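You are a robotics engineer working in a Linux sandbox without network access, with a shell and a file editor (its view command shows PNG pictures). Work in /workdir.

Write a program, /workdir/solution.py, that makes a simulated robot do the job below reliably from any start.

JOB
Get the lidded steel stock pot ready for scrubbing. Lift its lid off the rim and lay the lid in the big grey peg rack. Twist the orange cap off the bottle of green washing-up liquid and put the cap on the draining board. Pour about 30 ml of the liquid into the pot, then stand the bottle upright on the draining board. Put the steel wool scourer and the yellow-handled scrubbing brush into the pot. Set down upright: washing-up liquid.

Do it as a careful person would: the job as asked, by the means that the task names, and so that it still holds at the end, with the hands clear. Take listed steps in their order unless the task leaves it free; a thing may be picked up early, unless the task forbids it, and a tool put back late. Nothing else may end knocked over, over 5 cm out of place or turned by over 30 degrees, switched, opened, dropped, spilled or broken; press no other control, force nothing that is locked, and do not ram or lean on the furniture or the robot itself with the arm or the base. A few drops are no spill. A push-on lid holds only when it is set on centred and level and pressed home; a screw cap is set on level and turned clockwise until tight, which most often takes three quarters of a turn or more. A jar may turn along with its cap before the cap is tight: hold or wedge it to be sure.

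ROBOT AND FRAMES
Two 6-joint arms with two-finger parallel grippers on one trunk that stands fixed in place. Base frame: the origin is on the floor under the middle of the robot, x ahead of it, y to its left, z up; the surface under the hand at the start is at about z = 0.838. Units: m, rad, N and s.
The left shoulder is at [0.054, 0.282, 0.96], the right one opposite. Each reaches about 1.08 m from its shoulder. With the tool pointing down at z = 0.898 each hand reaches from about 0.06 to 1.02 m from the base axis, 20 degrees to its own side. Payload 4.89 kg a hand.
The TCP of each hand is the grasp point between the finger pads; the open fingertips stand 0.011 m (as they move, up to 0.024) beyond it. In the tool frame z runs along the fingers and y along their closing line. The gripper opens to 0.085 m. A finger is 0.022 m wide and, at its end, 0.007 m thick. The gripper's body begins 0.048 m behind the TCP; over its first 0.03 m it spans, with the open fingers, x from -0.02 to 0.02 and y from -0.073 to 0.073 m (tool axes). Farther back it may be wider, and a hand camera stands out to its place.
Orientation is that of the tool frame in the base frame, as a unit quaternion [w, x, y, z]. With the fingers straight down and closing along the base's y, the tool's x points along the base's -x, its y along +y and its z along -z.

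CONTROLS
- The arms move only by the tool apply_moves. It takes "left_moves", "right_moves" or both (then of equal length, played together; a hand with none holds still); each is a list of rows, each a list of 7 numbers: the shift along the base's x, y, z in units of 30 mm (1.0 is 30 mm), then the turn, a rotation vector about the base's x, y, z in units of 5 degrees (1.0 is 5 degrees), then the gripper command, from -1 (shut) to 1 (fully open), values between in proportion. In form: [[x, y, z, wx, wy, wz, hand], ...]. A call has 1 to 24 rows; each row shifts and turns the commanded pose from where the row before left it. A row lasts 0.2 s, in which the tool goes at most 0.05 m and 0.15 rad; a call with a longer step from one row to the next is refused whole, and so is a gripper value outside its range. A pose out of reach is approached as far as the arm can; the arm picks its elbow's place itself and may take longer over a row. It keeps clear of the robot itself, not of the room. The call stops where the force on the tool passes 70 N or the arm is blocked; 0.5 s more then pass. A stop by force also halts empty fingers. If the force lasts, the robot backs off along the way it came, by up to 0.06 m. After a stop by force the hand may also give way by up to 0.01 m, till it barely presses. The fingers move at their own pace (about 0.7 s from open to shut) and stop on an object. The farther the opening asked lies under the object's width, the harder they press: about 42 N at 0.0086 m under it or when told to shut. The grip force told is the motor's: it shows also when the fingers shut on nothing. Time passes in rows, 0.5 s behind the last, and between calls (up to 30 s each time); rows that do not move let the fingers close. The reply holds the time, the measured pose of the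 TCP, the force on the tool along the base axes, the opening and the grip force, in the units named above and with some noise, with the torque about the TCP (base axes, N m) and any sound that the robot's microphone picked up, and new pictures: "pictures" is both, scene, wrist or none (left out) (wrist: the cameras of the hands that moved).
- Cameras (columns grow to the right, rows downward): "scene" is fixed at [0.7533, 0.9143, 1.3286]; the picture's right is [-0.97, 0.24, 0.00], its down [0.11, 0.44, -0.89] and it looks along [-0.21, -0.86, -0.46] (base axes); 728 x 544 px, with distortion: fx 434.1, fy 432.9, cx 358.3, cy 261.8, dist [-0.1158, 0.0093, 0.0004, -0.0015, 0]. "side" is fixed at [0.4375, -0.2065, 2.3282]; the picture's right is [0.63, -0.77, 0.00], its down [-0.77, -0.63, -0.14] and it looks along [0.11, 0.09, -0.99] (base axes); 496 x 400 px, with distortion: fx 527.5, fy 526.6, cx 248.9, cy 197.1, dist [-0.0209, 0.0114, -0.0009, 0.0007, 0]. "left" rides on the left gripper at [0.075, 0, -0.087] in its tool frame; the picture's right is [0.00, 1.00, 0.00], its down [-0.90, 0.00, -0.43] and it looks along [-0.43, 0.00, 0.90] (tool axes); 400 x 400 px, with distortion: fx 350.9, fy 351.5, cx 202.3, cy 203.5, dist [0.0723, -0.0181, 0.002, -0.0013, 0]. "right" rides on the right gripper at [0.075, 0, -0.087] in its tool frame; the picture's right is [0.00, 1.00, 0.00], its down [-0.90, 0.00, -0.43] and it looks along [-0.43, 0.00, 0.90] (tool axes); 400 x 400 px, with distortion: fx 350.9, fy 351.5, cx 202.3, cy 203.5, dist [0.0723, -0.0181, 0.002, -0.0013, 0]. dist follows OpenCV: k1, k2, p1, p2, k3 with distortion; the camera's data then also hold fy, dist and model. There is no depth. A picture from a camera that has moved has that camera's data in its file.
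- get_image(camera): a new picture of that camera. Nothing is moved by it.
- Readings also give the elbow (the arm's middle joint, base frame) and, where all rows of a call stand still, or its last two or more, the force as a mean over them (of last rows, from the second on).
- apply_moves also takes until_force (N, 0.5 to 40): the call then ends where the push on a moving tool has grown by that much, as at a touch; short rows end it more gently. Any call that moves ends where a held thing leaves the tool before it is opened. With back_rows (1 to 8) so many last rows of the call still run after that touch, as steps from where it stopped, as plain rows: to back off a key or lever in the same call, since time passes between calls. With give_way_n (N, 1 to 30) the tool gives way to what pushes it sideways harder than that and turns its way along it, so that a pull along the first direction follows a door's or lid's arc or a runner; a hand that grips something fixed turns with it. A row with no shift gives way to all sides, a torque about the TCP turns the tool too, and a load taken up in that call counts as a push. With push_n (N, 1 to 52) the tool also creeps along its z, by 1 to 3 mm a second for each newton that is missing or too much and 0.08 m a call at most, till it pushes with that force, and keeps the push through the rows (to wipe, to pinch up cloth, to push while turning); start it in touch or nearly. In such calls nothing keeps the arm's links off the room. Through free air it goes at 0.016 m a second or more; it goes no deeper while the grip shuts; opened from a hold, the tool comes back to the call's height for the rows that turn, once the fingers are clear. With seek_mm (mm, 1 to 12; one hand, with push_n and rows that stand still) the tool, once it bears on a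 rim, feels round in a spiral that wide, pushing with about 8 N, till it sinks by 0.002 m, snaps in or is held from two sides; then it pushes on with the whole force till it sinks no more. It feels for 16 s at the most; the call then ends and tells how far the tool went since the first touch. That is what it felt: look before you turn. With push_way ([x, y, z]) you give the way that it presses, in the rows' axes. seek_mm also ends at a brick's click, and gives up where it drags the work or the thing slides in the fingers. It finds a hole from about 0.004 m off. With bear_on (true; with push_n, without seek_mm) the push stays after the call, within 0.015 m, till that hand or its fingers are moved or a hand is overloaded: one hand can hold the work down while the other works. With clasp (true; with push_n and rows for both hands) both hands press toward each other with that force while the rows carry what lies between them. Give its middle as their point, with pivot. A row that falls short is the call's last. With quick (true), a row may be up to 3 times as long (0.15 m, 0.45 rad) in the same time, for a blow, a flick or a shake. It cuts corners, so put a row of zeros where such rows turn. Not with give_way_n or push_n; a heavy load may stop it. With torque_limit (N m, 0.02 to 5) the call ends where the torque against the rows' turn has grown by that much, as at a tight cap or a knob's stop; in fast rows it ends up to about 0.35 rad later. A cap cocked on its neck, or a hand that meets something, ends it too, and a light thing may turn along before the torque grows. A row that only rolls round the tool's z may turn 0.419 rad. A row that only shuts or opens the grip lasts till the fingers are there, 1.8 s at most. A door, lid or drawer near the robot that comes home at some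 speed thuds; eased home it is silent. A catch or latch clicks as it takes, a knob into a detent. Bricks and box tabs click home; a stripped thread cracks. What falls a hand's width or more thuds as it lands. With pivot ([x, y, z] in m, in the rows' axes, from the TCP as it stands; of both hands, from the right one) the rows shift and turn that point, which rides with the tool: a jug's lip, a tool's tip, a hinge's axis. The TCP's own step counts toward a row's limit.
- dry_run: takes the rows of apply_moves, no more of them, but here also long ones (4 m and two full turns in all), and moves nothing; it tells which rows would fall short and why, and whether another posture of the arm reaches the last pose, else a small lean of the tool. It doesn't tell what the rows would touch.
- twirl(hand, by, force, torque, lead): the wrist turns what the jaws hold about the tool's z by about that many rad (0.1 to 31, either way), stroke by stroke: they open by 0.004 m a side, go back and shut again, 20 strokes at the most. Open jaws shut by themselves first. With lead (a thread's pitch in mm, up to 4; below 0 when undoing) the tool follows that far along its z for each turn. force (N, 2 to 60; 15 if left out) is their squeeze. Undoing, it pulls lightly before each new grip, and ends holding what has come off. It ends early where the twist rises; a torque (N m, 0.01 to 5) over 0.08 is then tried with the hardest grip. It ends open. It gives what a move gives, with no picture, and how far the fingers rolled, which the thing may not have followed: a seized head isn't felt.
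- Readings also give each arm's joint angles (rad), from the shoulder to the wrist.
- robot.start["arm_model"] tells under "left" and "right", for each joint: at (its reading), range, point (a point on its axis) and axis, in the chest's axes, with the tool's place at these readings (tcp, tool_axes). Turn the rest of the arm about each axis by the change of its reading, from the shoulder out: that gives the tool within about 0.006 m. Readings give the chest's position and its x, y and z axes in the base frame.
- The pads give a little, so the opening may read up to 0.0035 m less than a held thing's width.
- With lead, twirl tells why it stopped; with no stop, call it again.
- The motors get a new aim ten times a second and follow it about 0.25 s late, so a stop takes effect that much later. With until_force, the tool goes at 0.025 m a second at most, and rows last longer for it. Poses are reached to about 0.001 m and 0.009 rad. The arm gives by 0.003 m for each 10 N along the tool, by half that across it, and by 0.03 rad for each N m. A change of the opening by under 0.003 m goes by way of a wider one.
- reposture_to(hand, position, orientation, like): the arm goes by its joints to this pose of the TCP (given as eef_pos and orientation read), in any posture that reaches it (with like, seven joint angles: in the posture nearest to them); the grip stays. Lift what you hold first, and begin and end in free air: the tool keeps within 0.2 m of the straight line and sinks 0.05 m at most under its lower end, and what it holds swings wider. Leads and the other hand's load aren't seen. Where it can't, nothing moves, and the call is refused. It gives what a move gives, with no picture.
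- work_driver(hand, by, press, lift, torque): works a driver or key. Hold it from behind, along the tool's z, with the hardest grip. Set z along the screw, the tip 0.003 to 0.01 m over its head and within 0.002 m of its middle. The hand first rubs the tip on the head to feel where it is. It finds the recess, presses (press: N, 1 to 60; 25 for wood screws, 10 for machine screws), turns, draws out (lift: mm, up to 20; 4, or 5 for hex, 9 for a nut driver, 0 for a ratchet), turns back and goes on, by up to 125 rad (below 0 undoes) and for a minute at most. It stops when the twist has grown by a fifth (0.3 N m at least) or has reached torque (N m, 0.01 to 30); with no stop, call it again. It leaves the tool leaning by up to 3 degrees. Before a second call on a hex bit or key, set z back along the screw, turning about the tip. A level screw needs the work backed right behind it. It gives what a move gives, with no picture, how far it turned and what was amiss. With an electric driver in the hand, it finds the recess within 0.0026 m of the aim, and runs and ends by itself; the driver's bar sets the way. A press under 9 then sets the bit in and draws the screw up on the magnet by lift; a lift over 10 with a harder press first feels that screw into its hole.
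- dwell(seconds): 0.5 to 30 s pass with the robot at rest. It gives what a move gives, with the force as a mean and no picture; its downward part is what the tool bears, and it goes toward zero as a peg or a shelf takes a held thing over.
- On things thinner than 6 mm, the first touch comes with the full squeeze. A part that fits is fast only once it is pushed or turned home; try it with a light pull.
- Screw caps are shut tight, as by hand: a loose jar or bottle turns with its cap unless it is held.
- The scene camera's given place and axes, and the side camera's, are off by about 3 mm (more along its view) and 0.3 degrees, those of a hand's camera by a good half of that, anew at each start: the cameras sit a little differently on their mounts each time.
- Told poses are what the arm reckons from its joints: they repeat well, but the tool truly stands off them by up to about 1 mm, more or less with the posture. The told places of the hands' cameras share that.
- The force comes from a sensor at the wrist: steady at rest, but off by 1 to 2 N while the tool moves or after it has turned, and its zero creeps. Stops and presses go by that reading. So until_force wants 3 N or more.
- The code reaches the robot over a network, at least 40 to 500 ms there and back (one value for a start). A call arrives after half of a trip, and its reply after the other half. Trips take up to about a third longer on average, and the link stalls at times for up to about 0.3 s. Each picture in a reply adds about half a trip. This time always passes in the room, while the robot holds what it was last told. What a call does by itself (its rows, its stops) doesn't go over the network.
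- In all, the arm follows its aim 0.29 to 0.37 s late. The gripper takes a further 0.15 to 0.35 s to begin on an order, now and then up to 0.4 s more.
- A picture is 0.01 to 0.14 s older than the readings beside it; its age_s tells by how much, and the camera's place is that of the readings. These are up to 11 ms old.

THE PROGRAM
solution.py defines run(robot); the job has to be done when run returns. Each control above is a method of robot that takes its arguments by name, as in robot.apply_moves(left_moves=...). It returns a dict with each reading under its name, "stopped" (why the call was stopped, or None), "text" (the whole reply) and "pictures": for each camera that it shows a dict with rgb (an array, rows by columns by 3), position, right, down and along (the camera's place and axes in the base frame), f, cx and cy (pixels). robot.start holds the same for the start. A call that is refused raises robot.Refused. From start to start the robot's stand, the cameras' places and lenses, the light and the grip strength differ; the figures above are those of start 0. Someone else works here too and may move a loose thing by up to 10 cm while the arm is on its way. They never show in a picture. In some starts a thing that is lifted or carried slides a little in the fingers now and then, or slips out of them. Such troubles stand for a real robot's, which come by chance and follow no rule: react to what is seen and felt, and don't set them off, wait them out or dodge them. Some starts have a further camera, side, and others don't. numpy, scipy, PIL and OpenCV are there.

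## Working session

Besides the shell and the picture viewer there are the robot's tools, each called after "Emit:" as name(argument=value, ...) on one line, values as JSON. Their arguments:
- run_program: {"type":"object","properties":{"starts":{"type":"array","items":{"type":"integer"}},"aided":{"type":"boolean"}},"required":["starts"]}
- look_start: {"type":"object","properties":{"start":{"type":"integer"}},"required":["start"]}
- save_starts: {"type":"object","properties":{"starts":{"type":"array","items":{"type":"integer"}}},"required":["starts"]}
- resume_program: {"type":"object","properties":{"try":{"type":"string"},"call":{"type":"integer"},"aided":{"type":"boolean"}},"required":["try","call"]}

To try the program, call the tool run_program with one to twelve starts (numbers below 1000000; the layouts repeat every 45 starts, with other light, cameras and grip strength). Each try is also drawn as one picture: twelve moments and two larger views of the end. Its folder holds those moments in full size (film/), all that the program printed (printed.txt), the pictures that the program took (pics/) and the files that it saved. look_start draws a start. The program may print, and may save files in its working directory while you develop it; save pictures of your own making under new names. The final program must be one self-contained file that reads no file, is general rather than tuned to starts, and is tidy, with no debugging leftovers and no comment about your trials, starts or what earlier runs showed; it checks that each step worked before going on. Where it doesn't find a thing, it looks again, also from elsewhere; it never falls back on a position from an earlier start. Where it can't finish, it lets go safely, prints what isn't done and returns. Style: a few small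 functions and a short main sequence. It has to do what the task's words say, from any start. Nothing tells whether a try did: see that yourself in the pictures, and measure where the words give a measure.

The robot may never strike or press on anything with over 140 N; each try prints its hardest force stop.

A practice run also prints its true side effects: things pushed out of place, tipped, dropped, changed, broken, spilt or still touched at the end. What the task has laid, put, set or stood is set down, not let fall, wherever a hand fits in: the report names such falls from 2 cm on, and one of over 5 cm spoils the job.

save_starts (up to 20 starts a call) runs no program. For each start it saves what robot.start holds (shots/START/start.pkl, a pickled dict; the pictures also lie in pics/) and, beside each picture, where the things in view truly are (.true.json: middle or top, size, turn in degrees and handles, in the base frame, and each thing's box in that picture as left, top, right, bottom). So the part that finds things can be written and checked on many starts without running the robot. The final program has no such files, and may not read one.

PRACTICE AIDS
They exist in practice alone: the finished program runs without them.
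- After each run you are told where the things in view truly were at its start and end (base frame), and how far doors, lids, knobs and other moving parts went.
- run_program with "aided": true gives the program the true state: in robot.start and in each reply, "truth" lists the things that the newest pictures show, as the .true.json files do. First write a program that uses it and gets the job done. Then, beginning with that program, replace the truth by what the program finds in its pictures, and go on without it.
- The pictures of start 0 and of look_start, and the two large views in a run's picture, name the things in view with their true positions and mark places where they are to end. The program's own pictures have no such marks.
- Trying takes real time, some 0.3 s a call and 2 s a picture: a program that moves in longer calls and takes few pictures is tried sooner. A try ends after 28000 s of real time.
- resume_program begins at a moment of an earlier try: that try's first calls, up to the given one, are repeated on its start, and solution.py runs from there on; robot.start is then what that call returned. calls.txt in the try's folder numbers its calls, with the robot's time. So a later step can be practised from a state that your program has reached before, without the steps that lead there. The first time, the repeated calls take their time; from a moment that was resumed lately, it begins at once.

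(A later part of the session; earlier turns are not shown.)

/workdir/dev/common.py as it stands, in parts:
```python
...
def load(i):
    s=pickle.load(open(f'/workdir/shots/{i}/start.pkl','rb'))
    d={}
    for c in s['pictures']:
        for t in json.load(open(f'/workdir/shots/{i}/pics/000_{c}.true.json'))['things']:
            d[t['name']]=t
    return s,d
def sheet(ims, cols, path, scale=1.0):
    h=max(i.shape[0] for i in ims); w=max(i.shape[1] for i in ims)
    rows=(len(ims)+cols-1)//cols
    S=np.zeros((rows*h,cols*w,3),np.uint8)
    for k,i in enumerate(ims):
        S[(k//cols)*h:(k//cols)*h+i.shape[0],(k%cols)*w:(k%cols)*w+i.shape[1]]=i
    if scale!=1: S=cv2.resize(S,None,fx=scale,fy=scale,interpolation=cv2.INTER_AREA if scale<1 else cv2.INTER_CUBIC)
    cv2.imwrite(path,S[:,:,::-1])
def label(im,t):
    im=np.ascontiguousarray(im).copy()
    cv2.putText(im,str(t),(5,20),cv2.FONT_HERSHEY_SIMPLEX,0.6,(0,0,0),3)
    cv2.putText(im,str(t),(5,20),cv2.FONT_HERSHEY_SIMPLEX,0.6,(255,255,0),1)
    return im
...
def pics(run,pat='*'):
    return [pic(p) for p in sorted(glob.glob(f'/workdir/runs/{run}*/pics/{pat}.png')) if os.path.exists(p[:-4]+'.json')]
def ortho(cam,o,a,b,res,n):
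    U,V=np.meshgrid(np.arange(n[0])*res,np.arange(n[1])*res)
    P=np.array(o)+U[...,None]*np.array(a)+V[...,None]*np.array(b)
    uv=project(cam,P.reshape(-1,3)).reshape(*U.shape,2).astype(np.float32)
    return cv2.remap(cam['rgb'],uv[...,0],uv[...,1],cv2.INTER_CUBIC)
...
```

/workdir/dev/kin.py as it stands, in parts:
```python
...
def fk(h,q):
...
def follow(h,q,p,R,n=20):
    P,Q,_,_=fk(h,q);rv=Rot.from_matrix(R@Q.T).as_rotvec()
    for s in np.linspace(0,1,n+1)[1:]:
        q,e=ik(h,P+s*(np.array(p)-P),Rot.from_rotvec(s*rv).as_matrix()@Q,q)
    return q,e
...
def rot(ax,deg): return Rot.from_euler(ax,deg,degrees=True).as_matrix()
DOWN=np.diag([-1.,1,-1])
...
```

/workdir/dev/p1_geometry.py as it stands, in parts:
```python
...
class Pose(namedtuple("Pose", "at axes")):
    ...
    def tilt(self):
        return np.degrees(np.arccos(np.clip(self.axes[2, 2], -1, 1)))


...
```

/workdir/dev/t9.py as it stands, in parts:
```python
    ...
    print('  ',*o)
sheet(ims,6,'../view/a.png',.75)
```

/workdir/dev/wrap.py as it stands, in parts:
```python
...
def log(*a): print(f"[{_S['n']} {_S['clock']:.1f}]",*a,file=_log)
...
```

```bash
cd /workdir/runs; ls 011_start1; grep -v ' mv ' 011_start1/log.txt | grep -v 'TRUE.*\(dish\|tap\|soap\|swing\|lamp\|sponge\)' | cut -c1-170 | head -120
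```

```text
calls.txt
film
film.png
log.txt
pics
printed.txt
solution.py
[0 0.0]   TRUE stock pot lid [0.596, 0.413, 0.768] -90.0 3
[0 0.0]   TRUE washing-up liquid [0.63, 0.11, 0.96] -90.0 0
[0 0.0]   TRUE stock pot [0.604, 0.417, 0.65] 0.0 3
[0 0.0]   TRUE steel wool scourer [0.8, 0.11, 0.854] 0.0 0
[0 0.0]   TRUE scrubbing brush [0.76, -0.317, 0.967] -90.0 0
[0 0.0]   TRUE lid [0.63, 0.11, 1.071] -90.0 0
[0 0.0]   TRUE grey peg rack [0.634, -0.216, 0.891] -90.0 0
[0 0.0] ===== find_rack real 0
[3 3.3] FIND rack ok 0.69 [ 0.6288 -0.2132  0.942 ] yaw 0.1 tilt 0.0 cpu 0.6
[4 7.0] ===== lay_lid real 10
[6 8.2] FIND lid ok 0.63 [0.5945 0.4111 0.8   ] yaw 0.0 tilt 0.0 cpu 0.4
[8 11.8] FIND lid ok 0.63 [0.5925 0.414  0.8   ] yaw 0.0 tilt 0.0 cpu 0.2
[10 14.4] FIND lid's knob ok 0.81 [0.5894 0.4085 0.8   ] yaw 0.0 tilt 0.0 cpu 0.1
[13 23.8]   TRUE stock pot lid [0.598, 0.41, 0.768] -90.0 3
[14 25.4]   TRUE stock pot lid [0.598, 0.409, 0.808] -90.0 4
[15 27.8]   TRUE stock pot lid [0.598, 0.409, 1.067] -90.0 4
[16 30.1]   TRUE stock pot lid [0.485, 0.237, 1.167] -90.0 5
[17 32.9]   TRUE stock pot lid [0.481, -0.088, 1.165] -90.0 5
[18 34.5]   TRUE stock pot lid [0.552, -0.102, 1.084] -90.0 9
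[18 34.5]   TRUE lower wire basket [0.908, -0.272, 1.112] -90.0 0
[18 34.5]   TRUE upper wire basket [0.908, -0.272, 1.348] -90.0 0
[19 36.1]   TRUE stock pot lid [0.612, -0.106, 0.994] -90.0 9
[20 39.0]   TRUE stock pot lid [0.611, -0.108, 0.965] -90.0 8
[22 42.6]   TRUE stock pot lid [0.61, -0.105, 0.955] -90.0 0
[26 47.1] FIND lid ok 0.65 [ 0.6102 -0.1059  0.979 ] yaw 0.0 tilt 0.0 cpu 0.1
[26 47.1] ===== remove_cap real 82
[27 51.7]   TRUE white cutlery cup [0.993, 0.338, 1.336] -90.0 6
[29 53.7] FIND bottle ok 0.75 [0.6301 0.1125 0.84  ] yaw 0.0 tilt 0.0 cpu 0.1
[31 55.6] FIND bottle ok 0.75 [0.6299 0.1131 0.84  ] yaw 0.0 tilt 0.0 cpu 0.2
[32 55.6] LEVEL 0.111
[37 69.3] FIND cap ok 0.96 [0.6278 0.1106 1.071 ] yaw 0.0 tilt 0.0 cpu 0.0
[39 71.2] FIND cap ok 0.95 [0.6284 0.1104 1.071 ] yaw 0.0 tilt 0.0 cpu 0.0
[42 103.0]   TRUE lid [0.629, 0.11, 1.08] -91.0 1
[42 103.0] twirl r [0.6285, 0.111, 1.0852] F [0.7, 2.2, 0.1] gap 0.0324 STOP it has come off its thread and is still held NOTE fingers rolled: -6.283 | strokes: 3
[44 108.1]   TRUE lid [0.629, 0.11, 1.124] -91.0 0
[45 110.7]   TRUE lid [0.629, 0.11, 1.124] -150.0 0
[46 113.3]   TRUE lid [0.629, 0.11, 1.124] 150.0 1
[47 116.0]   TRUE lid [0.63, 0.11, 1.123] 89.0 1
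[49 119.2]   TRUE lid [0.453, 0.112, 1.124] 90.0 1
[50 121.4]   TRUE lid [0.453, 0.112, 0.897] 90.0 1
[51 124.8]   TRUE lid [0.453, 0.112, 0.858] 90.0 1
[52 126.6]   TRUE lid [0.453, 0.112, 0.853] 90.0 0
[58 135.3] FIND cap ok 0.92 [0.4527 0.1125 0.853 ] yaw 0.0 tilt 0.0 cpu 0.0
[60 141.4] ===== pour real 223
[64 149.1] FIND open pot ok 0.71 [0.6008 0.4137 0.747 ] yaw -0.0 tilt 1.4 cpu 0.6
[68 158.0] FIND bottle ok 0.75 [0.6294 0.1128 0.84  ] yaw 0.0 tilt 0.0 cpu 0.1
[70 160.0] FIND bottle ok 0.75 [0.6294 0.1125 0.84  ] yaw 0.0 tilt 0.0 cpu 0.1
[71 160.0] LEVEL 0.111
[75 171.5]   TRUE washing-up liquid [0.629, 0.109, 0.999] -90.0 0
[76 171.5] FIND pot's rim MISS 0.39 [0.6052 0.4065 0.747 ] yaw -0.0 tilt 1.4 cpu 0.2
[77 175.1]   TRUE washing-up liquid [0.601, 0.407, 1.038] -94.0 1
[79 178.9]   TRUE washing-up liquid [0.628, 0.11, 1.007] -94.0 1
[80 182.7]   TRUE washing-up liquid [0.631, 0.11, 0.961] -94.0 1
[85 189.3] FIND bottle ok 0.75 [0.6301 0.1139 0.84  ] yaw 0.0 tilt 0.0 cpu 0.1
[87 191.2] FIND bottle ok 0.75 [0.6305 0.114  0.84  ] yaw 0.0 tilt 0.0 cpu 0.1
[88 191.2] LEVEL 0.1109
[88 191.2] ===== fetch_brush real 294
[91 197.8] FIND brush ok 0.94 [ 0.7636 -0.3069  1.    ] yaw -91.3 tilt 0.0 cpu 0.3
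[93 200.6] FIND brush ok 0.93 [ 0.7635 -0.3065  1.    ] yaw -90.4 tilt 0.0 cpu 0.4
[95 203.0] FIND brush ok 0.93 [ 0.7639 -0.3061  1.    ] yaw -89.3 tilt 0.0 cpu 0.5
[97 210.4]   TRUE scrubbing brush [0.76, -0.317, 0.968] -90.0 3
[98 211.8]   TRUE scrubbing brush [0.748, -0.317, 0.98] -90.0 3
[99 214.0]   TRUE scrubbing brush [0.69, -0.317, 1.009] -90.0 3
[100 216.2]   TRUE scrubbing brush [0.532, -0.317, 1.009] -90.0 3
[101 219.1]   TRUE scrubbing brush [0.433, -0.078, 1.007] -91.0 3
[102 219.1] FIND brush ok 0.98 [ 0.4349 -0.0672  1.041 ] yaw -89.3 tilt 3.5 cpu 0.1
[103 221.0]   TRUE scrubbing brush [0.438, -0.08, 0.99] -91.0 3
[104 223.6]   TRUE scrubbing brush [0.439, -0.079, 0.967] -90.0 3
[105 225.4]   TRUE scrubbing brush [0.469, -0.078, 0.951] -92.0 51
[111 234.7] FIND brush MISS 0.52 [ 0.4528 -0.0659  1.    ] yaw -89.2 tilt 0.0 cpu 0.3
[115 240.3] FIND brush MISS 0.56 [ 0.4453 -0.0655  1.    ] yaw -85.1 tilt 0.0 cpu 0.3
[119 245.9] FIND brush ok 0.60 [ 0.4605 -0.0656  1.    ] yaw -102.0 tilt 0.0 cpu 0.4
[121 253.0] ===== put_scourer real 378
[125 260.7] FIND open pot ok 0.71 [0.6007 0.4122 0.7474] yaw 0.0 tilt 2.0 cpu 0.4
[130 268.4] FIND scourer ok 0.70 [0.8219 0.124  0.857 ] yaw -28.1 tilt 0.0 cpu 0.6
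[135 275.7] FIND scourer ok 0.78 [0.8011 0.1132 0.857 ] yaw 1.6 tilt 0.0 cpu 0.8
[137 278.9] FIND scourer ok 0.77 [0.8038 0.1134 0.857 ] yaw 0.4 tilt 0.0 cpu 0.6
[139 281.5] FIND scourer ok 0.77 [0.8042 0.1125 0.857 ] yaw -0.6 tilt 0.0 cpu 0.4
[142 290.4]   TRUE steel wool scourer [0.799, 0.123, 0.953] 0.0 0
[143 292.9]   TRUE steel wool scourer [0.781, 0.279, 0.984] 0.0 0
[144 292.9] FIND pot's rim MISS 0.41 [0.6053 0.4075 0.7474] yaw 0.0 tilt 2.0 cpu 0.2
[145 297.2]   TRUE steel wool scourer [0.646, 0.41, 0.997] 89.0 4
[146 299.4]   TRUE steel wool scourer [0.643, 0.417, 0.796] 89.0 3
[147 305.2]   TRUE steel wool scourer [0.643, 0.419, 0.699] 89.0 3
[148 311.1]   TRUE steel wool scourer [0.645, 0.422, 0.605] 89.0 3
[149 312.9]   TRUE steel wool scourer [0.649, 0.422, 0.595] 89.0 3
[150 314.8]   TRUE steel wool scourer [0.646, 0.42, 0.576] 96.0 3
[156 326.1] FIND scourer ok 0.77 [0.6429 0.4207 0.5785] yaw 102.1 tilt 2.0 cpu 0.4
[156 326.1] ===== put_brush real 485
[158 328.3] FIND open pot ok 0.86 [0.5969 0.4133 0.7488] yaw 0.0 tilt 3.1 cpu 0.5
[162 336.7] FIND brush ok 0.66 [ 0.4662 -0.0668  1.    ] yaw -94.0 tilt 0.0 cpu 0.4
[164 339.3] FIND brush ok 0.69 [ 0.466  -0.0666  1.    ] yaw -94.9 tilt 0.0 cpu 0.4
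[165 344.1]   TRUE scrubbing brush [0.469, -0.078, 0.951] -92.0 53
[166 346.9]   TRUE stock pot lid [0.592, -0.101, 0.955] -89.0 0
[166 346.9]   TRUE scrubbing brush [0.458, -0.077, 0.942] -90.0 71
[166 346.9]   TRUE grey peg rack [0.618, -0.212, 0.891] -89.0 0
[166 346.9] TROUBLE the brush is not in the fingers
[167 348.8] dwell l [0.4661, -0.0663, 1.0014] F [-0.2, -0.4, -0.5] gap 0.0  NOTE hardest press of base, trunk or arm so far: 62 N | stops so far: 1
[170 357.9] dwell l [0.4661, -0.0663, 1.0014] F [0.1, -0.5, -0.2] gap 0.0  NOTE hardest press of base, trunk or arm so far: 62 N | stops so far: 1
[177 374.1] FIND open pot ok 0.87 [0.5972 0.4136 0.7484] yaw -0.0 tilt 3.2 cpu 0.3
[181 382.8] FIND brush MISS 0.55 [ 0.463  -0.0707  1.    ] yaw -95.8 tilt 0.0 cpu 0.3
[183 386.2] FIND brush MISS 0.59 [ 0.4601 -0.0699  1.    ] yaw -90.5 tilt 0.0 cpu 0.4
[185 389.1] FIND brush ok 0.69 [ 0.4591 -0.0617  1.    ] yaw -91.6 tilt 0.0 cpu 0.3
[187 391.8] FIND brush MISS 0.58 [ 0.4636 -0.0696  1.    ] yaw -96.3 tilt 0.0 cpu 0.3
[187 391.8] TROUBLE the brush is not where it was
[188 394.6] dwell l [0.459, -0.0614, 1.0424] F [-0.1, 0.2, 0.1] gap 0.0605  NOTE hardest press of base, trunk or arm so far: 62 N | stops so far: 1
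[191 403.9] dwell l [0.459, -0.0614, 1.0423] F [-0.4, 0.1, -0.8] gap 0.0605  NOTE hardest press of base, trunk or arm so far: 62 N | stops so far: 1
[196 416.6] FIND open pot ok 0.87 [0.5972 0.4135 0.749 ] yaw -0.0 tilt 3.1 cpu 0.5
[200 425.4] FIND brush MISS 0.55 [ 0.4636 -0.0707  1.    ] yaw -95.5 tilt 0.0 cpu 0.4
[202 428.1] FIND brush MISS 0.59 [ 0.4601 -0.0697  1.    ] yaw -90.3 tilt 0.0 cpu 0.3
[204 430.9] FIND brush ok 0.69 [ 0.4589 -0.0622  1.    ] yaw -91.8 tilt 0.0 cpu 0.3
[206 433.6] FIND brush MISS 0.58 [ 0.4632 -0.0698  1.    ] yaw -96.4 tilt 0.0 cpu 0.4
[206 433.6] TROUBLE the brush is not where it was
[207 436.5] dwell l [0.459, -0.0625, 1.0422] F [0.3, -0.3, 0.7] gap 0.0605  NOTE hardest press of base, trunk or arm so far: 62 N | stops so far: 1
[210 445.8] dwell l [0.459, -0.0625, 1.0422] F [-0.4, -0.4, 0.9] gap 0.0605  NOTE hardest press of base, trunk or arm so far: 62 N | stops so far: 1
[215 459.4] FIND open pot ok 0.87 [0.5973 0.4132 0.749 ] yaw 0.0 tilt 3.1 cpu 0.4
[219 467.4] FIND brush MISS 0.55 [ 0.4635 -0.0706  1.    ] yaw -95.6 tilt 0.0 cpu 0.3
[221 470.0] FIND brush MISS 0.59 [ 0.4603 -0.0704  1.    ] yaw -90.7 tilt 0.0 cpu 0.3
[223 472.8] FIND brush ok 0.69 [ 0.4589 -0.0624  1.    ] yaw -92.7 tilt 0.0 cpu 0.3
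[225 475.5] FIND brush MISS 0.58 [ 0.4634 -0.0689  1.    ] yaw -96.3 tilt 0.0 cpu 0.3
```

```bash
cd /workdir/runs; for s in 1 2 3; do echo == $s; sed -n '/fetch_brush/,/put_scourer/p' 011_start$s/log.txt | grep -v 'TRUE.*\(dish\|tap\|soap\|swing\|lamp\|sponge\)' | cut -c1-200 | sed -n 8,30p; done
```

```text
== 1
[95 203.0] FIND brush ok 0.93 [ 0.7639 -0.3061  1.    ] yaw -89.3 tilt 0.0 cpu 0.5
[96 208.2] mv r [0.7593, -0.3063, 1.0038] F [-0.3, -0.1, -0.1] gap 0.0453  
[97 210.4]   TRUE scrubbing brush [0.76, -0.317, 0.968] -90.0 3
[97 210.4] mv r [0.7593, -0.3064, 1.0035] F [-0.1, 0.1, 0.0] gap 0.0212  
[98 211.8]   TRUE scrubbing brush [0.748, -0.317, 0.98] -90.0 3
[98 211.8] mv r [0.7474, -0.3066, 1.0149] F [0.3, 0.6, -1.1] gap 0.0212  
[99 214.0]   TRUE scrubbing brush [0.69, -0.317, 1.009] -90.0 3
[99 214.0] mv r [0.6892, -0.3065, 1.0443] F [-0.2, 0.4, -1.3] gap 0.0212  
[100 216.2]   TRUE scrubbing brush [0.532, -0.317, 1.009] -90.0 3
[100 216.2] mv r [0.5313, -0.3065, 1.044] F [0.1, -0.1, -1.3] gap 0.0212  
[101 219.1]   TRUE scrubbing brush [0.433, -0.078, 1.007] -91.0 3
[101 219.1] mv r [0.4319, -0.0675, 1.0415] F [0.6, 0.2, -1.3] gap 0.0212  
[102 219.1] FIND brush ok 0.98 [ 0.4349 -0.0672  1.041 ] yaw -89.3 tilt 3.5 cpu 0.1
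[103 221.0]   TRUE scrubbing brush [0.438, -0.08, 0.99] -91.0 3
[103 221.0] mv r [0.4373, -0.0695, 1.0254] F [-0.2, 0.5, -1.3] gap 0.0212  
[104 223.6]   TRUE scrubbing brush [0.439, -0.079, 0.967] -90.0 3
[104 223.6] mv r [0.4375, -0.0687, 1.0023] F [0.2, 0.3, -0.5] gap 0.0212 STOP stopped in row 8 (right hand): the force on the tool changed by as much as was asked; the commanded pose now lies on the r
[105 225.4]   TRUE scrubbing brush [0.469, -0.078, 0.951] -92.0 51
[105 225.4] mv r [0.4375, -0.0687, 1.0023] F [0.2, 0.6, -0.3] gap 0.034  
[106 226.8] mv r [0.4301, -0.0679, 1.0021] F [0.6, -0.5, 0.4] gap 0.034  
[107 228.7] mv r [0.4302, -0.0679, 1.0021] F [0.7, -0.5, 0.3] gap 0.0449  
[108 232.3] mv r [0.3875, -0.0677, 1.0287] F [0.1, 0.1, -0.5] gap 0.0449  
[109 233.5] mv r [0.3617, -0.0684, 1.0422] F [-0.3, -0.1, -0.3] gap 0.0449  
== 2
[95 184.7] FIND brush ok 0.95 [ 0.7603 -0.3565  1.    ] yaw -92.0 tilt 0.0 cpu 0.2
[96 189.0] mv r [0.7545, -0.3568, 1.002] F [0.1, 0.0, -0.3] gap 0.0451  
[97 191.1] mv r [0.7549, -0.3565, 1.0034] F [0.7, 0.2, 2.0] gap 0.0216  
[98 192.3]   TRUE scrubbing brush [0.747, -0.366, 0.979] -91.0 1
[98 192.3] mv r [0.7429, -0.3568, 1.0145] F [0.5, 0.1, -1.3] gap 0.0211  
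[99 194.4]   TRUE scrubbing brush [0.688, -0.366, 1.007] -91.0 1
[99 194.4] mv r [0.6842, -0.3566, 1.0433] F [0.4, 0.2, -1.6] gap 0.0211  
[100 196.4]   TRUE scrubbing brush [0.537, -0.366, 1.007] -89.0 1
[100 196.4] mv r [0.5328, -0.3562, 1.0434] F [1.2, -0.1, -1.2] gap 0.0211  
[101 199.0]   TRUE scrubbing brush [0.436, -0.13, 1.006] -89.0 2
[101 199.0] mv r [0.4321, -0.1207, 1.0423] F [0.4, 0.0, -1.5] gap 0.0211  
[102 199.0] FIND brush ok 0.97 [ 0.4371 -0.1201  1.038 ] yaw -89.7 tilt 2.0 cpu 0.2
[103 200.6]   TRUE scrubbing brush [0.437, -0.131, 0.994] -89.0 1
[103 200.6] mv r [0.4329, -0.1221, 1.0298] F [0.3, -0.2, -1.3] gap 0.0211  
[104 203.1]   TRUE scrubbing brush [0.437, -0.132, 0.967] -89.0 2
[104 203.1] mv r [0.4332, -0.1227, 1.0029] F [1.0, 0.4, 0.7] gap 0.0211 STOP stopped in row 9 (right hand): the force on the tool changed by as much as was asked; the commanded pose now lies on the ro
[105 204.8]   TRUE scrubbing brush [0.47, -0.131, 0.951] -92.0 56
[105 204.8] mv r [0.433, -0.1228, 1.003] F [0.3, 0.2, 0.1] gap 0.0339  
[106 205.8] mv r [0.4325, -0.1203, 1.0029] F [-0.1, -0.3, -0.1] gap 0.0339  
[107 207.3] mv r [0.4325, -0.1201, 1.0031] F [0.0, -0.2, -0.5] gap 0.0448  
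[108 210.7] mv r [0.3887, -0.1203, 1.0276] F [0.9, 0.4, 0.4] gap 0.0448  
[109 211.8] mv r [0.3637, -0.1206, 1.0423] F [0.2, 0.2, 0.0] gap 0.0448  
[110 212.8] mv r [0.3632, -0.1199, 1.0424] F [0.3, 0.2, -0.2] gap 0.0448  
== 3
[94 212.5] FIND brush ok 0.94 [ 0.7594 -0.4058  1.    ] yaw -90.0 tilt 0.0 cpu 0.3
[95 217.9] mv r [0.7556, -0.4056, 1.0033] F [-0.2, -0.4, -0.2] gap 0.0456  
[96 220.3] mv r [0.7556, -0.4057, 1.0032] F [-0.3, 0.1, 0.1] gap 0.0216  
[97 221.9]   TRUE scrubbing brush [0.748, -0.416, 0.979] -90.0 0
[97 221.9] mv r [0.7434, -0.4054, 1.0151] F [0.4, -0.3, -1.6] gap 0.0216  
[98 224.3]   TRUE scrubbing brush [0.691, -0.416, 1.008] -90.0 0
[98 224.3] mv r [0.6861, -0.4056, 1.0431] F [0.1, 0.0, -1.5] gap 0.0216  
[99 226.6]   TRUE scrubbing brush [0.536, -0.417, 1.008] -90.0 1
[99 226.6] mv r [0.5314, -0.4061, 1.0438] F [-0.2, 0.1, -1.7] gap 0.0216  
[100 229.5]   TRUE scrubbing brush [0.436, -0.179, 1.007] -90.0 1
[100 229.5] mv r [0.4316, -0.1674, 1.0424] F [0.3, 0.0, -1.4] gap 0.0216  
[101 229.5] FIND brush ok 0.98 [ 0.4355 -0.1672  1.041 ] yaw -88.0 tilt 2.0 cpu 0.1
[102 231.7]   TRUE scrubbing brush [0.439, -0.179, 0.991] -90.0 1
[102 231.7] mv r [0.4345, -0.1685, 1.0266] F [-0.2, 0.1, -1.3] gap 0.0216  
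[103 234.4]   TRUE scrubbing brush [0.439, -0.178, 0.967] -91.0 2
[103 234.4] mv r [0.4352, -0.1669, 1.0027] F [0.8, 0.6, 0.8] gap 0.0212 STOP stopped in row 9 (right hand): the force on the tool changed by as much as was asked; the commanded pose now lies on the ro
[104 236.3]   TRUE scrubbing brush [0.476, -0.176, 0.942] -91.0 71
[104 236.3] mv r [0.435, -0.1669, 1.0027] F [0.4, 0.3, -0.1] gap 0.0341  
[105 237.7] mv r [0.4309, -0.1684, 1.0028] F [-0.3, -0.6, -0.3] gap 0.0341  
[106 239.6] mv r [0.4314, -0.1684, 1.0028] F [-0.4, -0.3, -0.2] gap 0.0449  
[107 243.2] mv r [0.3884, -0.1669, 1.0271] F [-0.5, 0.0, 0.1] gap 0.0449  
[108 244.6] mv r [0.362, -0.1682, 1.0428] F [-0.3, 0.0, -0.2] gap 0.0449  
[109 245.9] mv r [0.3629, -0.1669, 1.0426] F [0.5, 0.2, 0.3] gap 0.0449  
```

```bash
cd /workdir/dev; ls ../runs/011_start3/pics/*.png | xargs -n1 basename | tr '\n' ' '; cat > t11.py <<'E'
from common import *
ps=pics('011_start3','*right');ims=[]
a=[p for p in ps if p['name']!='000_right']
def o(c,z):
    im=ortho(c,[.9,-.05,z],[0,-1,0],[-1,0,0],.0007,(760,760))
    for x in np.arange(.4,.9,.05): cv2.putText(im,f'{x:.2f}-',(0,int((.9-x)/.0007)+4),0,.45,(255,0,0),1)
    for y in np.arange(-.1,-.57,-.05): cv2.putText(im,f'|{y:.2f}',(int((-.05-y)/.0007)-2,14),0,.45,(255,0,0),1)
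    return im
sheet([o(a[0],.925),o(load(3)[0]['pictures']['right'],.925)],2,'../view/a.png')
sheet([label(p['rgb'],p['name']) for p in a[4:12]],4,'../view/b.png')
E
python t11.py
```

```text
000_left.png 000_right.png 000_scene.png 000_side.png 003_right.png 007_left.png 009_left.png 012_left.png 033_left.png 037_left.png 039_left.png 040_left.png 048_right.png 050_right.png 074_right.png 081_left.png 086_left.png 088_left.png 090_left.png 096_scene.png 106_left.png 108_left.png 109_left.png 113_right.png 115_right.png 118_right.png 126_right.png 136_right.png 141_right.png 145_right.png 150_right.png 163_right.png 165_right.png 167_right.png 169_right.png 180_right.png 182_right.png 184_right.png 186_right.png 196_right.png 199_right.png 201_right.png 203_right.png 
```

View /workdir/view/a.png

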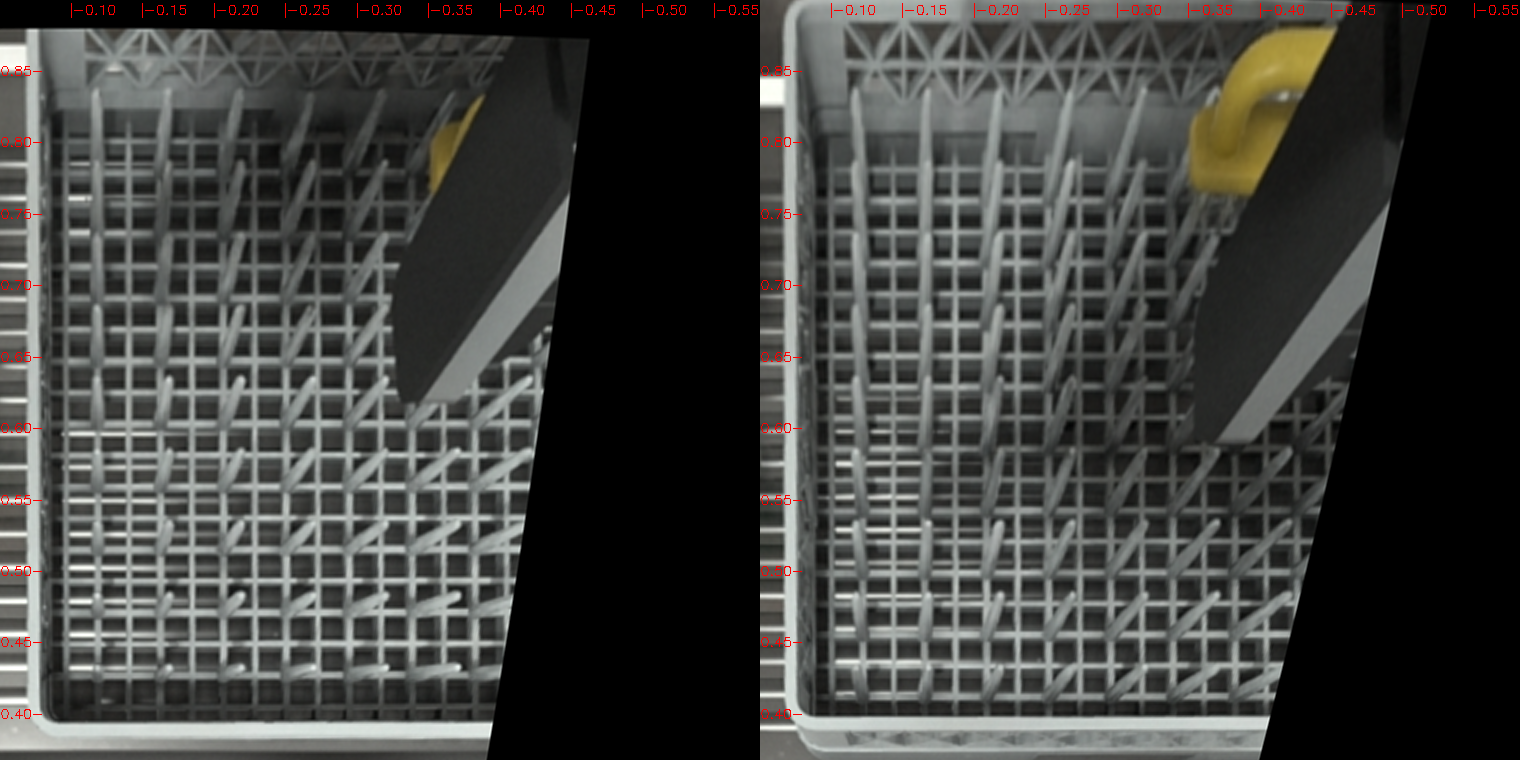

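View /workdir/view/b.png

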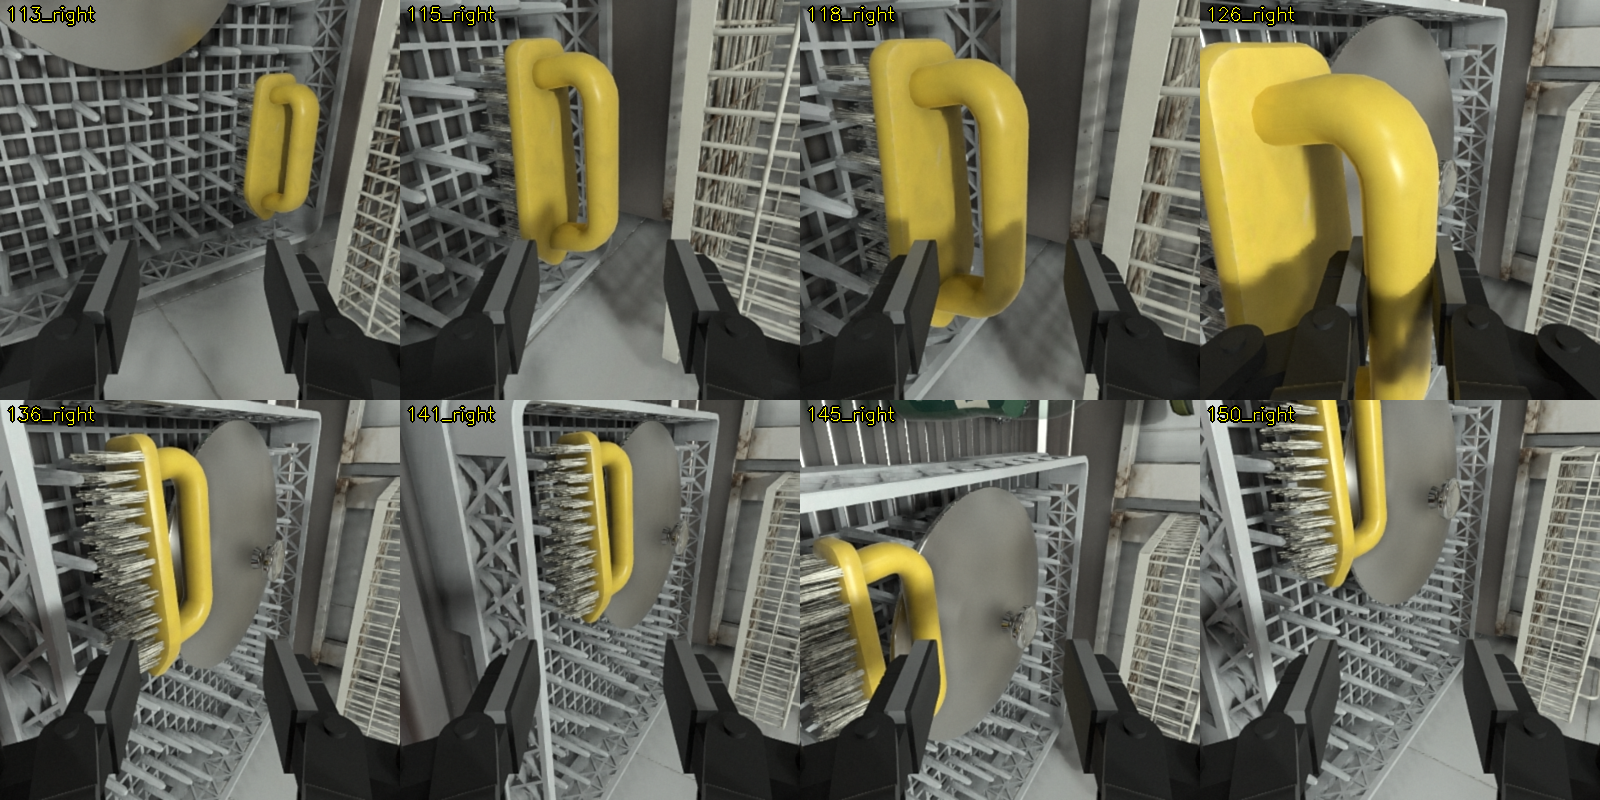

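```bash
cd /workdir/runs; cat > /workdir/dev/lg <<'E'
#!/bin/bash
# lg run from to
sed -n "/== $2/,/== $3/p" /workdir/runs/$1/log.txt | grep -v 'TRUE.*\(dish\|tap\|soap\|swing\|lamp\|sponge\|basket\|cutlery\)' | sed 's/stopped in row//; s/the force on the tool changed by as much as was asked.*/TOUCH/; s/; the commanded.*measured one//; s/ cpu .*//' | cut -c1-220
E
chmod +x /workdir/dev/lg; /workdir/dev/lg 011_start2 put_scourer end | sed -n 22,50p; for s in 1 2 3; do grep -h "FIND \(pot\|open\|rack\|lid\)" 011_start$s/log.txt | head -11 | sed 's/ cpu.*//'; echo; done; /workdir/dev/lg 011_start2 lay_lid remove_cap | sed -n 8,40p
```

```text
[142 260.6]   TRUE steel wool scourer [0.8, 0.074, 0.953] 0.0 2
[142 260.6] mv l [0.8031, 0.0765, 0.9643] F [-0.4, -0.4, -0.8] gap 0.064  
[143 262.9]   TRUE steel wool scourer [0.78, 0.229, 0.984] 0.0 2
[143 262.9] mv l [0.7825, 0.2318, 0.9959] F [-0.2, -0.5, -0.9] gap 0.0637  
[144 262.9] FIND pot's rim ok 0.57 [0.6    0.3637 0.7522] yaw 0.0 tilt 2.9
[145 266.8]   TRUE steel wool scourer [0.631, 0.365, 1.002] 88.0 6
[145 266.8] mv l [0.6274, 0.3686, 1.0137] F [-2.2, 2.9, -0.8] gap 0.0637  
[146 268.8]   TRUE steel wool scourer [0.641, 0.37, 0.799] 89.0 6
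[146 268.8] mv l [0.6367, 0.3734, 0.8103] F [-2.8, 3.5, 0.0] gap 0.0637  
[147 274.5]   TRUE steel wool scourer [0.646, 0.373, 0.703] 88.0 6
[147 274.5] mv l [0.6418, 0.3765, 0.7148] F [-0.1, -0.3, 0.3] gap 0.0637  
[148 280.1]   TRUE steel wool scourer [0.651, 0.375, 0.608] 88.0 6
[148 280.1] mv l [0.6469, 0.3791, 0.6189] F [0.3, -0.1, -0.2] gap 0.0637  
[149 282.9]   TRUE steel wool scourer [0.653, 0.375, 0.577] 89.0 4
[149 282.9] mv l [0.649, 0.3792, 0.588] F [0.3, 0.4, 1.2] gap 0.0637 STOP  10 (left hand): TOUCH
[150 284.9] mv l [0.6492, 0.3793, 0.5883] F [0.2, -0.1, -0.2] gap 0.0768  NOTE the left forearm leant on something, up to 23 N
[151 286.6] mv l [0.6555, 0.3801, 0.6064] F [-3.8, -1.2, -2.5] gap 0.0765 STOP  2 (left hand): the arm was blocked (forearm on something outside) NOTE the left forearm leant on something, up to 41 N | hardest press of ba
[151 286.6] TROUBLE the left hand fell short:  2 (left hand): the arm was blocked (forearm on something outside)
[152 288.3]   TRUE stock pot [0.607, 0.368, 0.65] 1.0 3
[152 288.3]   TRUE steel wool scourer [0.656, 0.376, 0.577] 90.0 3
[152 288.3] dwell l [0.6556, 0.3803, 0.6069] F [0.2, 0.1, -0.5] gap 0.0768  NOTE hardest press of base, trunk or arm so far: 40 N | stops so far: 1
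[153 293.8] mv r [0.32, -0.3288, 1.29] F [-0.2, -0.4, -0.4] gap 0.0448  NOTE hardest press of base, trunk or arm so far: 40 N | stops so far: 1
[154 295.2] mv r [0.3206, -0.3302, 1.2002] F [-0.4, -0.3, 0.5] gap 0.0448  NOTE hardest press of base, trunk or arm so far: 40 N | stops so far: 1
[155 296.9] dwell l [0.6555, 0.3803, 0.6069] F [-0.1, 0.0, -0.5] gap 0.0768  NOTE hardest press of base, trunk or arm so far: 40 N | stops so far: 1
[156 302.3] mv l [0.6328, 0.3848, 0.6935] F [-0.1, 0.1, -0.2] gap 0.0768  NOTE hardest press of base, trunk or arm so far: 40 N | stops so far: 1
[157 305.4] mv l [0.6326, 0.3847, 1.1307] F [0.1, 0.1, -0.4] gap 0.0768  NOTE hardest press of base, trunk or arm so far: 40 N | stops so far: 1
[158 308.7] mv l [0.4993, 0.3406, 1.2197] F [2.2, -3.0, -0.2] gap 0.0768  NOTE hardest press of base, trunk or arm so far: 40 N | stops so far: 1
[159 310.3] mv l [0.5972, 0.3632, 1.1295] F [1.4, -3.2, 0.4] gap 0.0768  NOTE hardest press of base, trunk or arm so far: 40 N | stops so far: 1
[160 312.0] mv l [0.597, 0.3628, 1.003] F [1.7, -2.8, 0.6] gap 0.0768  NOTE hardest press of base, trunk or arm so far: 40 N | stops so far: 1
[3 3.3] FIND rack ok 0.69 [ 0.6288 -0.2132  0.942 ] yaw 0.1 tilt 0.0
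[6 8.2] FIND lid ok 0.63 [0.5945 0.4111 0.8   ] yaw 0.0 tilt 0.0
[8 11.8] FIND lid ok 0.63 [0.5925 0.414  0.8   ] yaw 0.0 tilt 0.0
[10 14.4] FIND lid's knob ok 0.81 [0.5894 0.4085 0.8   ] yaw 0.0 tilt 0.0
[26 47.1] FIND lid ok 0.65 [ 0.6102 -0.1059  0.979 ] yaw 0.0 tilt 0.0
[64 149.1] FIND open pot ok 0.71 [0.6008 0.4137 0.747 ] yaw -0.0 tilt 1.4
[76 171.5] FIND pot's rim MISS 0.39 [0.6052 0.4065 0.747 ] yaw -0.0 tilt 1.4
[125 260.7] FIND open pot ok 0.71 [0.6007 0.4122 0.7474] yaw 0.0 tilt 2.0
[144 292.9] FIND pot's rim MISS 0.41 [0.6053 0.4075 0.7474] yaw 0.0 tilt 2.0
[158 328.3] FIND open pot ok 0.86 [0.5969 0.4133 0.7488] yaw 0.0 tilt 3.1
[177 374.1] FIND open pot ok 0.87 [0.5972 0.4136 0.7484] yaw -0.0 tilt 3.2

[3 3.5] FIND rack ok 0.68 [ 0.6301 -0.2657  0.942 ] yaw 0.2 tilt 0.0
[6 7.8] FIND lid ok 0.61 [0.595  0.3624 0.8   ] yaw 0.0 tilt 0.0
[8 10.4] FIND lid ok 0.64 [0.5928 0.3649 0.8   ] yaw 0.0 tilt 0.0
[10 12.6] FIND lid's knob ok 0.78 [0.5897 0.3582 0.8   ] yaw 0.0 tilt 0.0
[27 45.0] FIND lid ok 0.63 [ 0.6151 -0.1621  0.979 ] yaw 0.0 tilt 0.0
[64 138.1] FIND open pot ok 0.82 [0.5973 0.3635 0.7518] yaw 0.0 tilt 2.9
[76 159.0] FIND pot's rim ok 0.61 [0.6006 0.3634 0.7518] yaw 0.0 tilt 2.9
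[125 234.5] FIND open pot ok 0.79 [0.5968 0.3634 0.7522] yaw 0.0 tilt 2.9
[144 262.9] FIND pot's rim ok 0.57 [0.6    0.3637 0.7522] yaw 0.0 tilt 2.9
[161 312.0] FIND open pot ok 0.84 [0.5991 0.3643 0.7514] yaw 0.0 tilt 3.1
[182 349.4] FIND open pot ok 0.85 [0.5994 0.364  0.7511] yaw 0.0 tilt 3.2

[3 3.7] FIND rack ok 0.60 [ 0.6289 -0.3138  0.942 ] yaw -0.0 tilt 0.0
[6 8.8] FIND lid ok 0.57 [0.5939 0.3126 0.8   ] yaw 0.0 tilt 0.0
[8 12.2] FIND lid ok 0.59 [0.5925 0.3138 0.8   ] yaw 0.0 tilt 0.0
[10 15.2] FIND lid's knob ok 0.75 [0.5885 0.3104 0.8   ] yaw 0.0 tilt 0.0
[26 50.4] FIND lid ok 0.60 [ 0.6147 -0.2046  0.979 ] yaw 0.0 tilt 0.0
[63 155.1] FIND open pot ok 0.81 [0.5982 0.3143 0.749 ] yaw -0.0 tilt 2.8
[75 179.0] FIND pot's rim ok 0.56 [0.6009 0.3191 0.749 ] yaw -0.0 tilt 2.8

[11 18.0] mv l [0.5889, 0.3579, 0.7822] F [-0.3, -0.1, 0.9] gap 0.0851 STOP  21 (left hand): TOUCH
[12 19.0] mv l [0.5891, 0.358, 0.7986] F [0.0, 0.0, -0.3] gap 0.0851  
[13 21.3]   TRUE stock pot lid [0.598, 0.359, 0.768] -90.0 3
[13 21.3] mv l [0.5895, 0.3585, 0.7994] F [2.6, 2.1, -0.3] gap 0.0408  
[14 22.7]   TRUE stock pot lid [0.598, 0.359, 0.808] -90.0 4
[14 22.7] mv l [0.5892, 0.3577, 0.8387] F [-0.1, 0.2, -3.8] gap 0.0408  
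[15 25.0]   TRUE stock pot lid [0.597, 0.359, 1.069] -90.0 4
[15 25.0] mv l [0.5889, 0.3579, 1.0999] F [-0.2, 0.2, -3.5] gap 0.0408  
[16 27.0]   TRUE stock pot lid [0.487, 0.184, 1.169] -90.0 4
[16 27.0] mv l [0.4785, 0.1837, 1.2002] F [0.1, 0.7, -4.0] gap 0.0408  
[17 29.6]   TRUE stock pot lid [0.484, -0.141, 1.169] -90.0 4
[17 29.6]   TRUE grey peg rack [0.634, -0.266, 0.891] -90.0 0
[17 29.6] mv l [0.4757, -0.1421, 1.2001] F [0.3, 1.1, -3.4] gap 0.0408  
[18 31.1]   TRUE stock pot lid [0.554, -0.157, 1.089] -90.0 4
[18 31.1] mv l [0.5464, -0.1575, 1.1202] F [-0.8, 0.6, -3.3] gap 0.0408  
[19 32.5]   TRUE stock pot lid [0.614, -0.161, 0.999] -90.0 4
[19 32.5] mv l [0.6055, -0.1621, 1.0296] F [-0.5, 0.4, -3.5] gap 0.0408  
[20 35.7]   TRUE stock pot lid [0.613, -0.162, 0.959] -90.0 2
[20 35.7] mv l [0.6059, -0.1627, 0.9895] F [0.1, -0.1, -3.2] gap 0.0408 STOP  13 (left hand): TOUCH
[21 37.3]   TRUE stock pot lid [0.613, -0.163, 0.956] -90.0 0
[21 37.3] mv l [0.6063, -0.1623, 0.986] F [0.3, -0.3, -1.3] gap 0.0408 STOP  5 (left hand): TOUCH
[22 38.7] mv l [0.6063, -0.1621, 0.9859] F [0.4, -0.8, -1.7] gap 0.0408 STOP  4 (left hand): TOUCH
[23 40.7] mv l [0.6059, -0.1619, 0.9856] F [0.0, -0.2, -0.4] gap 0.0851  
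[24 42.1] mv l [0.6059, -0.1621, 1.0355] F [-0.2, 0.1, -0.7] gap 0.0851  
[25 43.8] mv l [0.526, -0.1518, 1.1354] F [-0.2, -0.2, -0.5] gap 0.0851  
[26 45.0] mv l [0.486, -0.1523, 1.1586] F [0.2, -0.3, -0.3] gap 0.0851  
[27 45.0] FIND lid ok 0.63 [ 0.6151 -0.1621  0.979 ] yaw 0.0 tilt 0.0
[27 45.0] ===== remove_cap real 75
```

View /workdir/runs/011_start2/film.png

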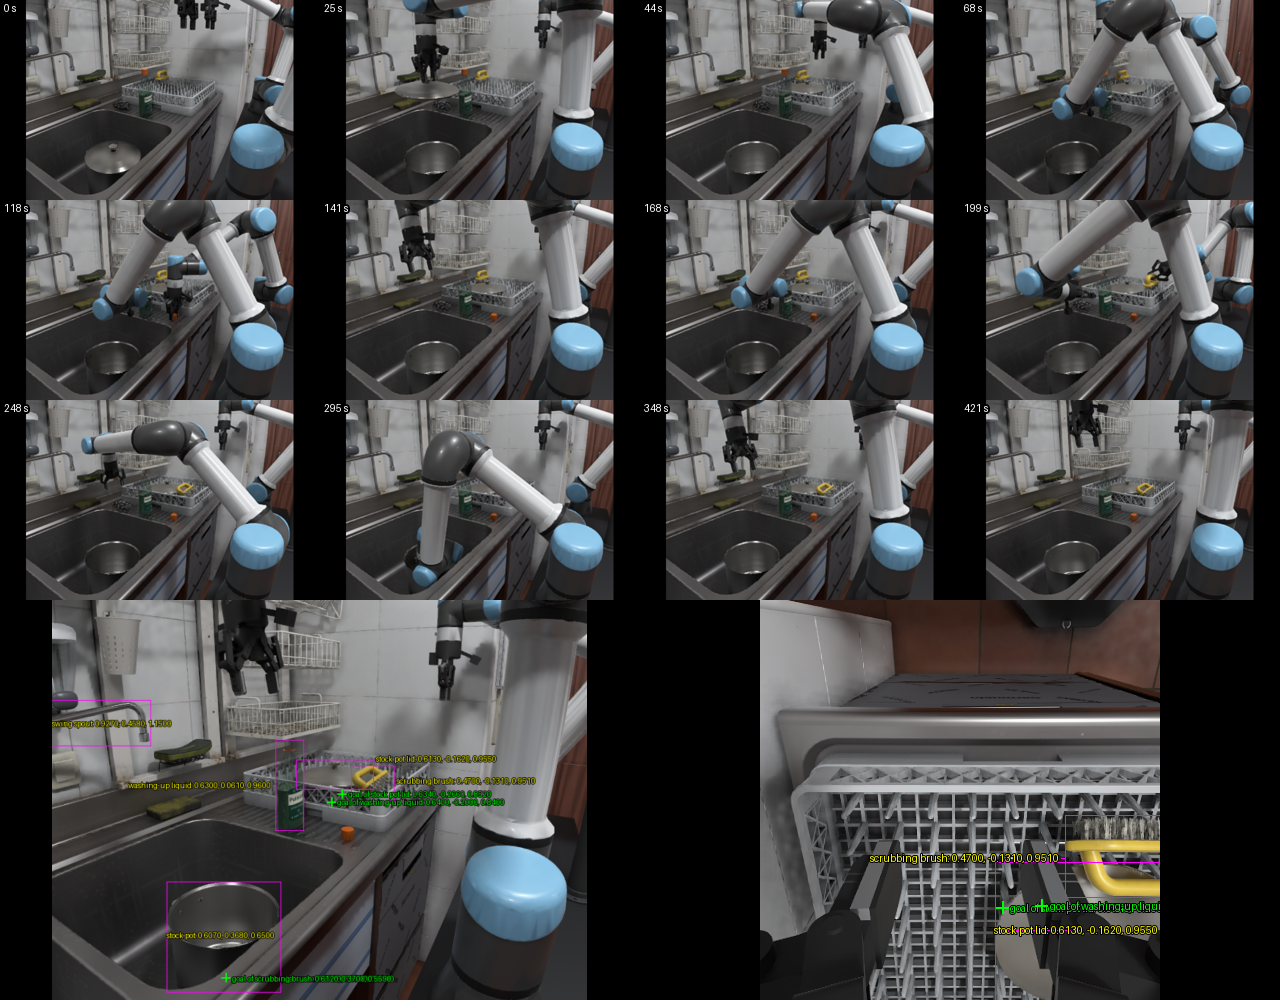

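```bash
cd /workdir/dev; cat > k2.py <<'E'
from kin import *
def clear(q):
    P,Q,pts,ax=fk('left',q);out=[]
    for a,b in((pts[3],pts[4]),(pts[4],pts[5]),(pts[5],P-Q[:,2]*.242)):
        s=a+np.linspace(0,1,60)[:,None]*(b-a)
        out.append(np.hypot(np.maximum(s[:,0]-.42,0),np.maximum(s[:,2]-.84,0)).min())
    return np.round(out,3),np.round(pts[4],3)
def case(n,yaw,off,lx,ly,tilt=rot('xy',[.8,-3])):
    o=[]
    for dy in(0,.05,.1):
        F=tilt@rot('z',yaw);p=np.array([.609,.319+dy,.559])+F@off;R=F@rot('x',lx)@rot('y',ly)@DOWN
        q,e=follow('left',np.array([0.047,-0.101,0,1.461,1.36,1.571,0.047]),p+[0,0,.4],R);q,e=follow('left',q,p,R);c,w=clear(q);o.append(f'{c} y{w[1]-dy:.2f} z{w[2]:.2f}')
    print(n,yaw,lx,ly,*o)
case('touched',90,[.012,-.042,.028],-12,5)
case('old sc',0,[.011,-.047,.026],-10,3,np.eye(3))
case('old br',0,[.009,.028,.082],3,2,np.eye(3))
for y in(0,20,45):
    case('sc',y,[.012,-.042,.026],-12,5)
    case('br',y,[.006,.032,.08],0,5)
    case('br',y-180,[.006,-.032,.08],0,5)
case('br',-90,[.006,-.032,.08],0,5)
E
python k2.py
```

```text
touched 90 -12 5 [0.049 0.056 0.071] y0.46 z0.80 [0.039 0.045 0.072] y0.45 z0.80 [0.03  0.036 0.074] y0.44 z0.80
old sc 0 -10 3 [0.099 0.107 0.113] y0.44 z0.83 [0.09  0.097 0.114] y0.43 z0.83 [0.082 0.087 0.116] y0.42 z0.83
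old br 0 3 2 [0.106 0.106 0.116] y0.45 z0.89 [0.097 0.097 0.117] y0.44 z0.89 [0.089 0.089 0.119] y0.43 z0.89
sc 0 -12 5 [0.092 0.1   0.109] y0.44 z0.83 [0.084 0.09  0.11 ] y0.43 z0.83 [0.076 0.081 0.112] y0.42 z0.83
br 0 0 5 [0.097 0.097 0.109] y0.46 z0.89 [0.088 0.088 0.111] y0.45 z0.89 [0.081 0.081 0.113] y0.44 z0.88
br -180 0 5 [0.04  0.04  0.053] y0.46 z0.86 [0.032 0.032 0.054] y0.45 z0.86 [0.027 0.027 0.057] y0.44 z0.86
sc 20 -12 5 [0.085 0.093 0.104] y0.45 z0.82 [0.076 0.083 0.105] y0.44 z0.82 [0.068 0.074 0.107] y0.43 z0.82
br 20 0 5 [0.084 0.084 0.098] y0.47 z0.88 [0.076 0.076 0.099] y0.46 z0.88 [0.069 0.069 0.102] y0.44 z0.88
br -160 0 5 [0.034 0.034 0.044] y0.45 z0.86 [0.027 0.027 0.046] y0.44 z0.86 [0.024 0.024 0.048] y0.43 z0.86
sc 45 -12 5 [0.072 0.081 0.094] y0.46 z0.81 [0.063 0.07  0.095] y0.45 z0.81 [0.055 0.061 0.097] y0.44 z0.81
br 45 0 5 [0.067 0.067 0.081] y0.47 z0.88 [0.06  0.06  0.083] y0.46 z0.88 [0.054 0.054 0.085] y0.45 z0.88
br -135 0 5 [0.034 0.034 0.04 ] y0.44 z0.87 [0.027 0.027 0.041] y0.43 z0.86 [0.024 0.024 0.043] y0.41 z0.86
br -90 0 5 [0.051 0.051 0.052] y0.41 z0.87 [0.042 0.042 0.052] y0.40 z0.87 [0.035 0.035 0.052] y0.39 z0.87
```

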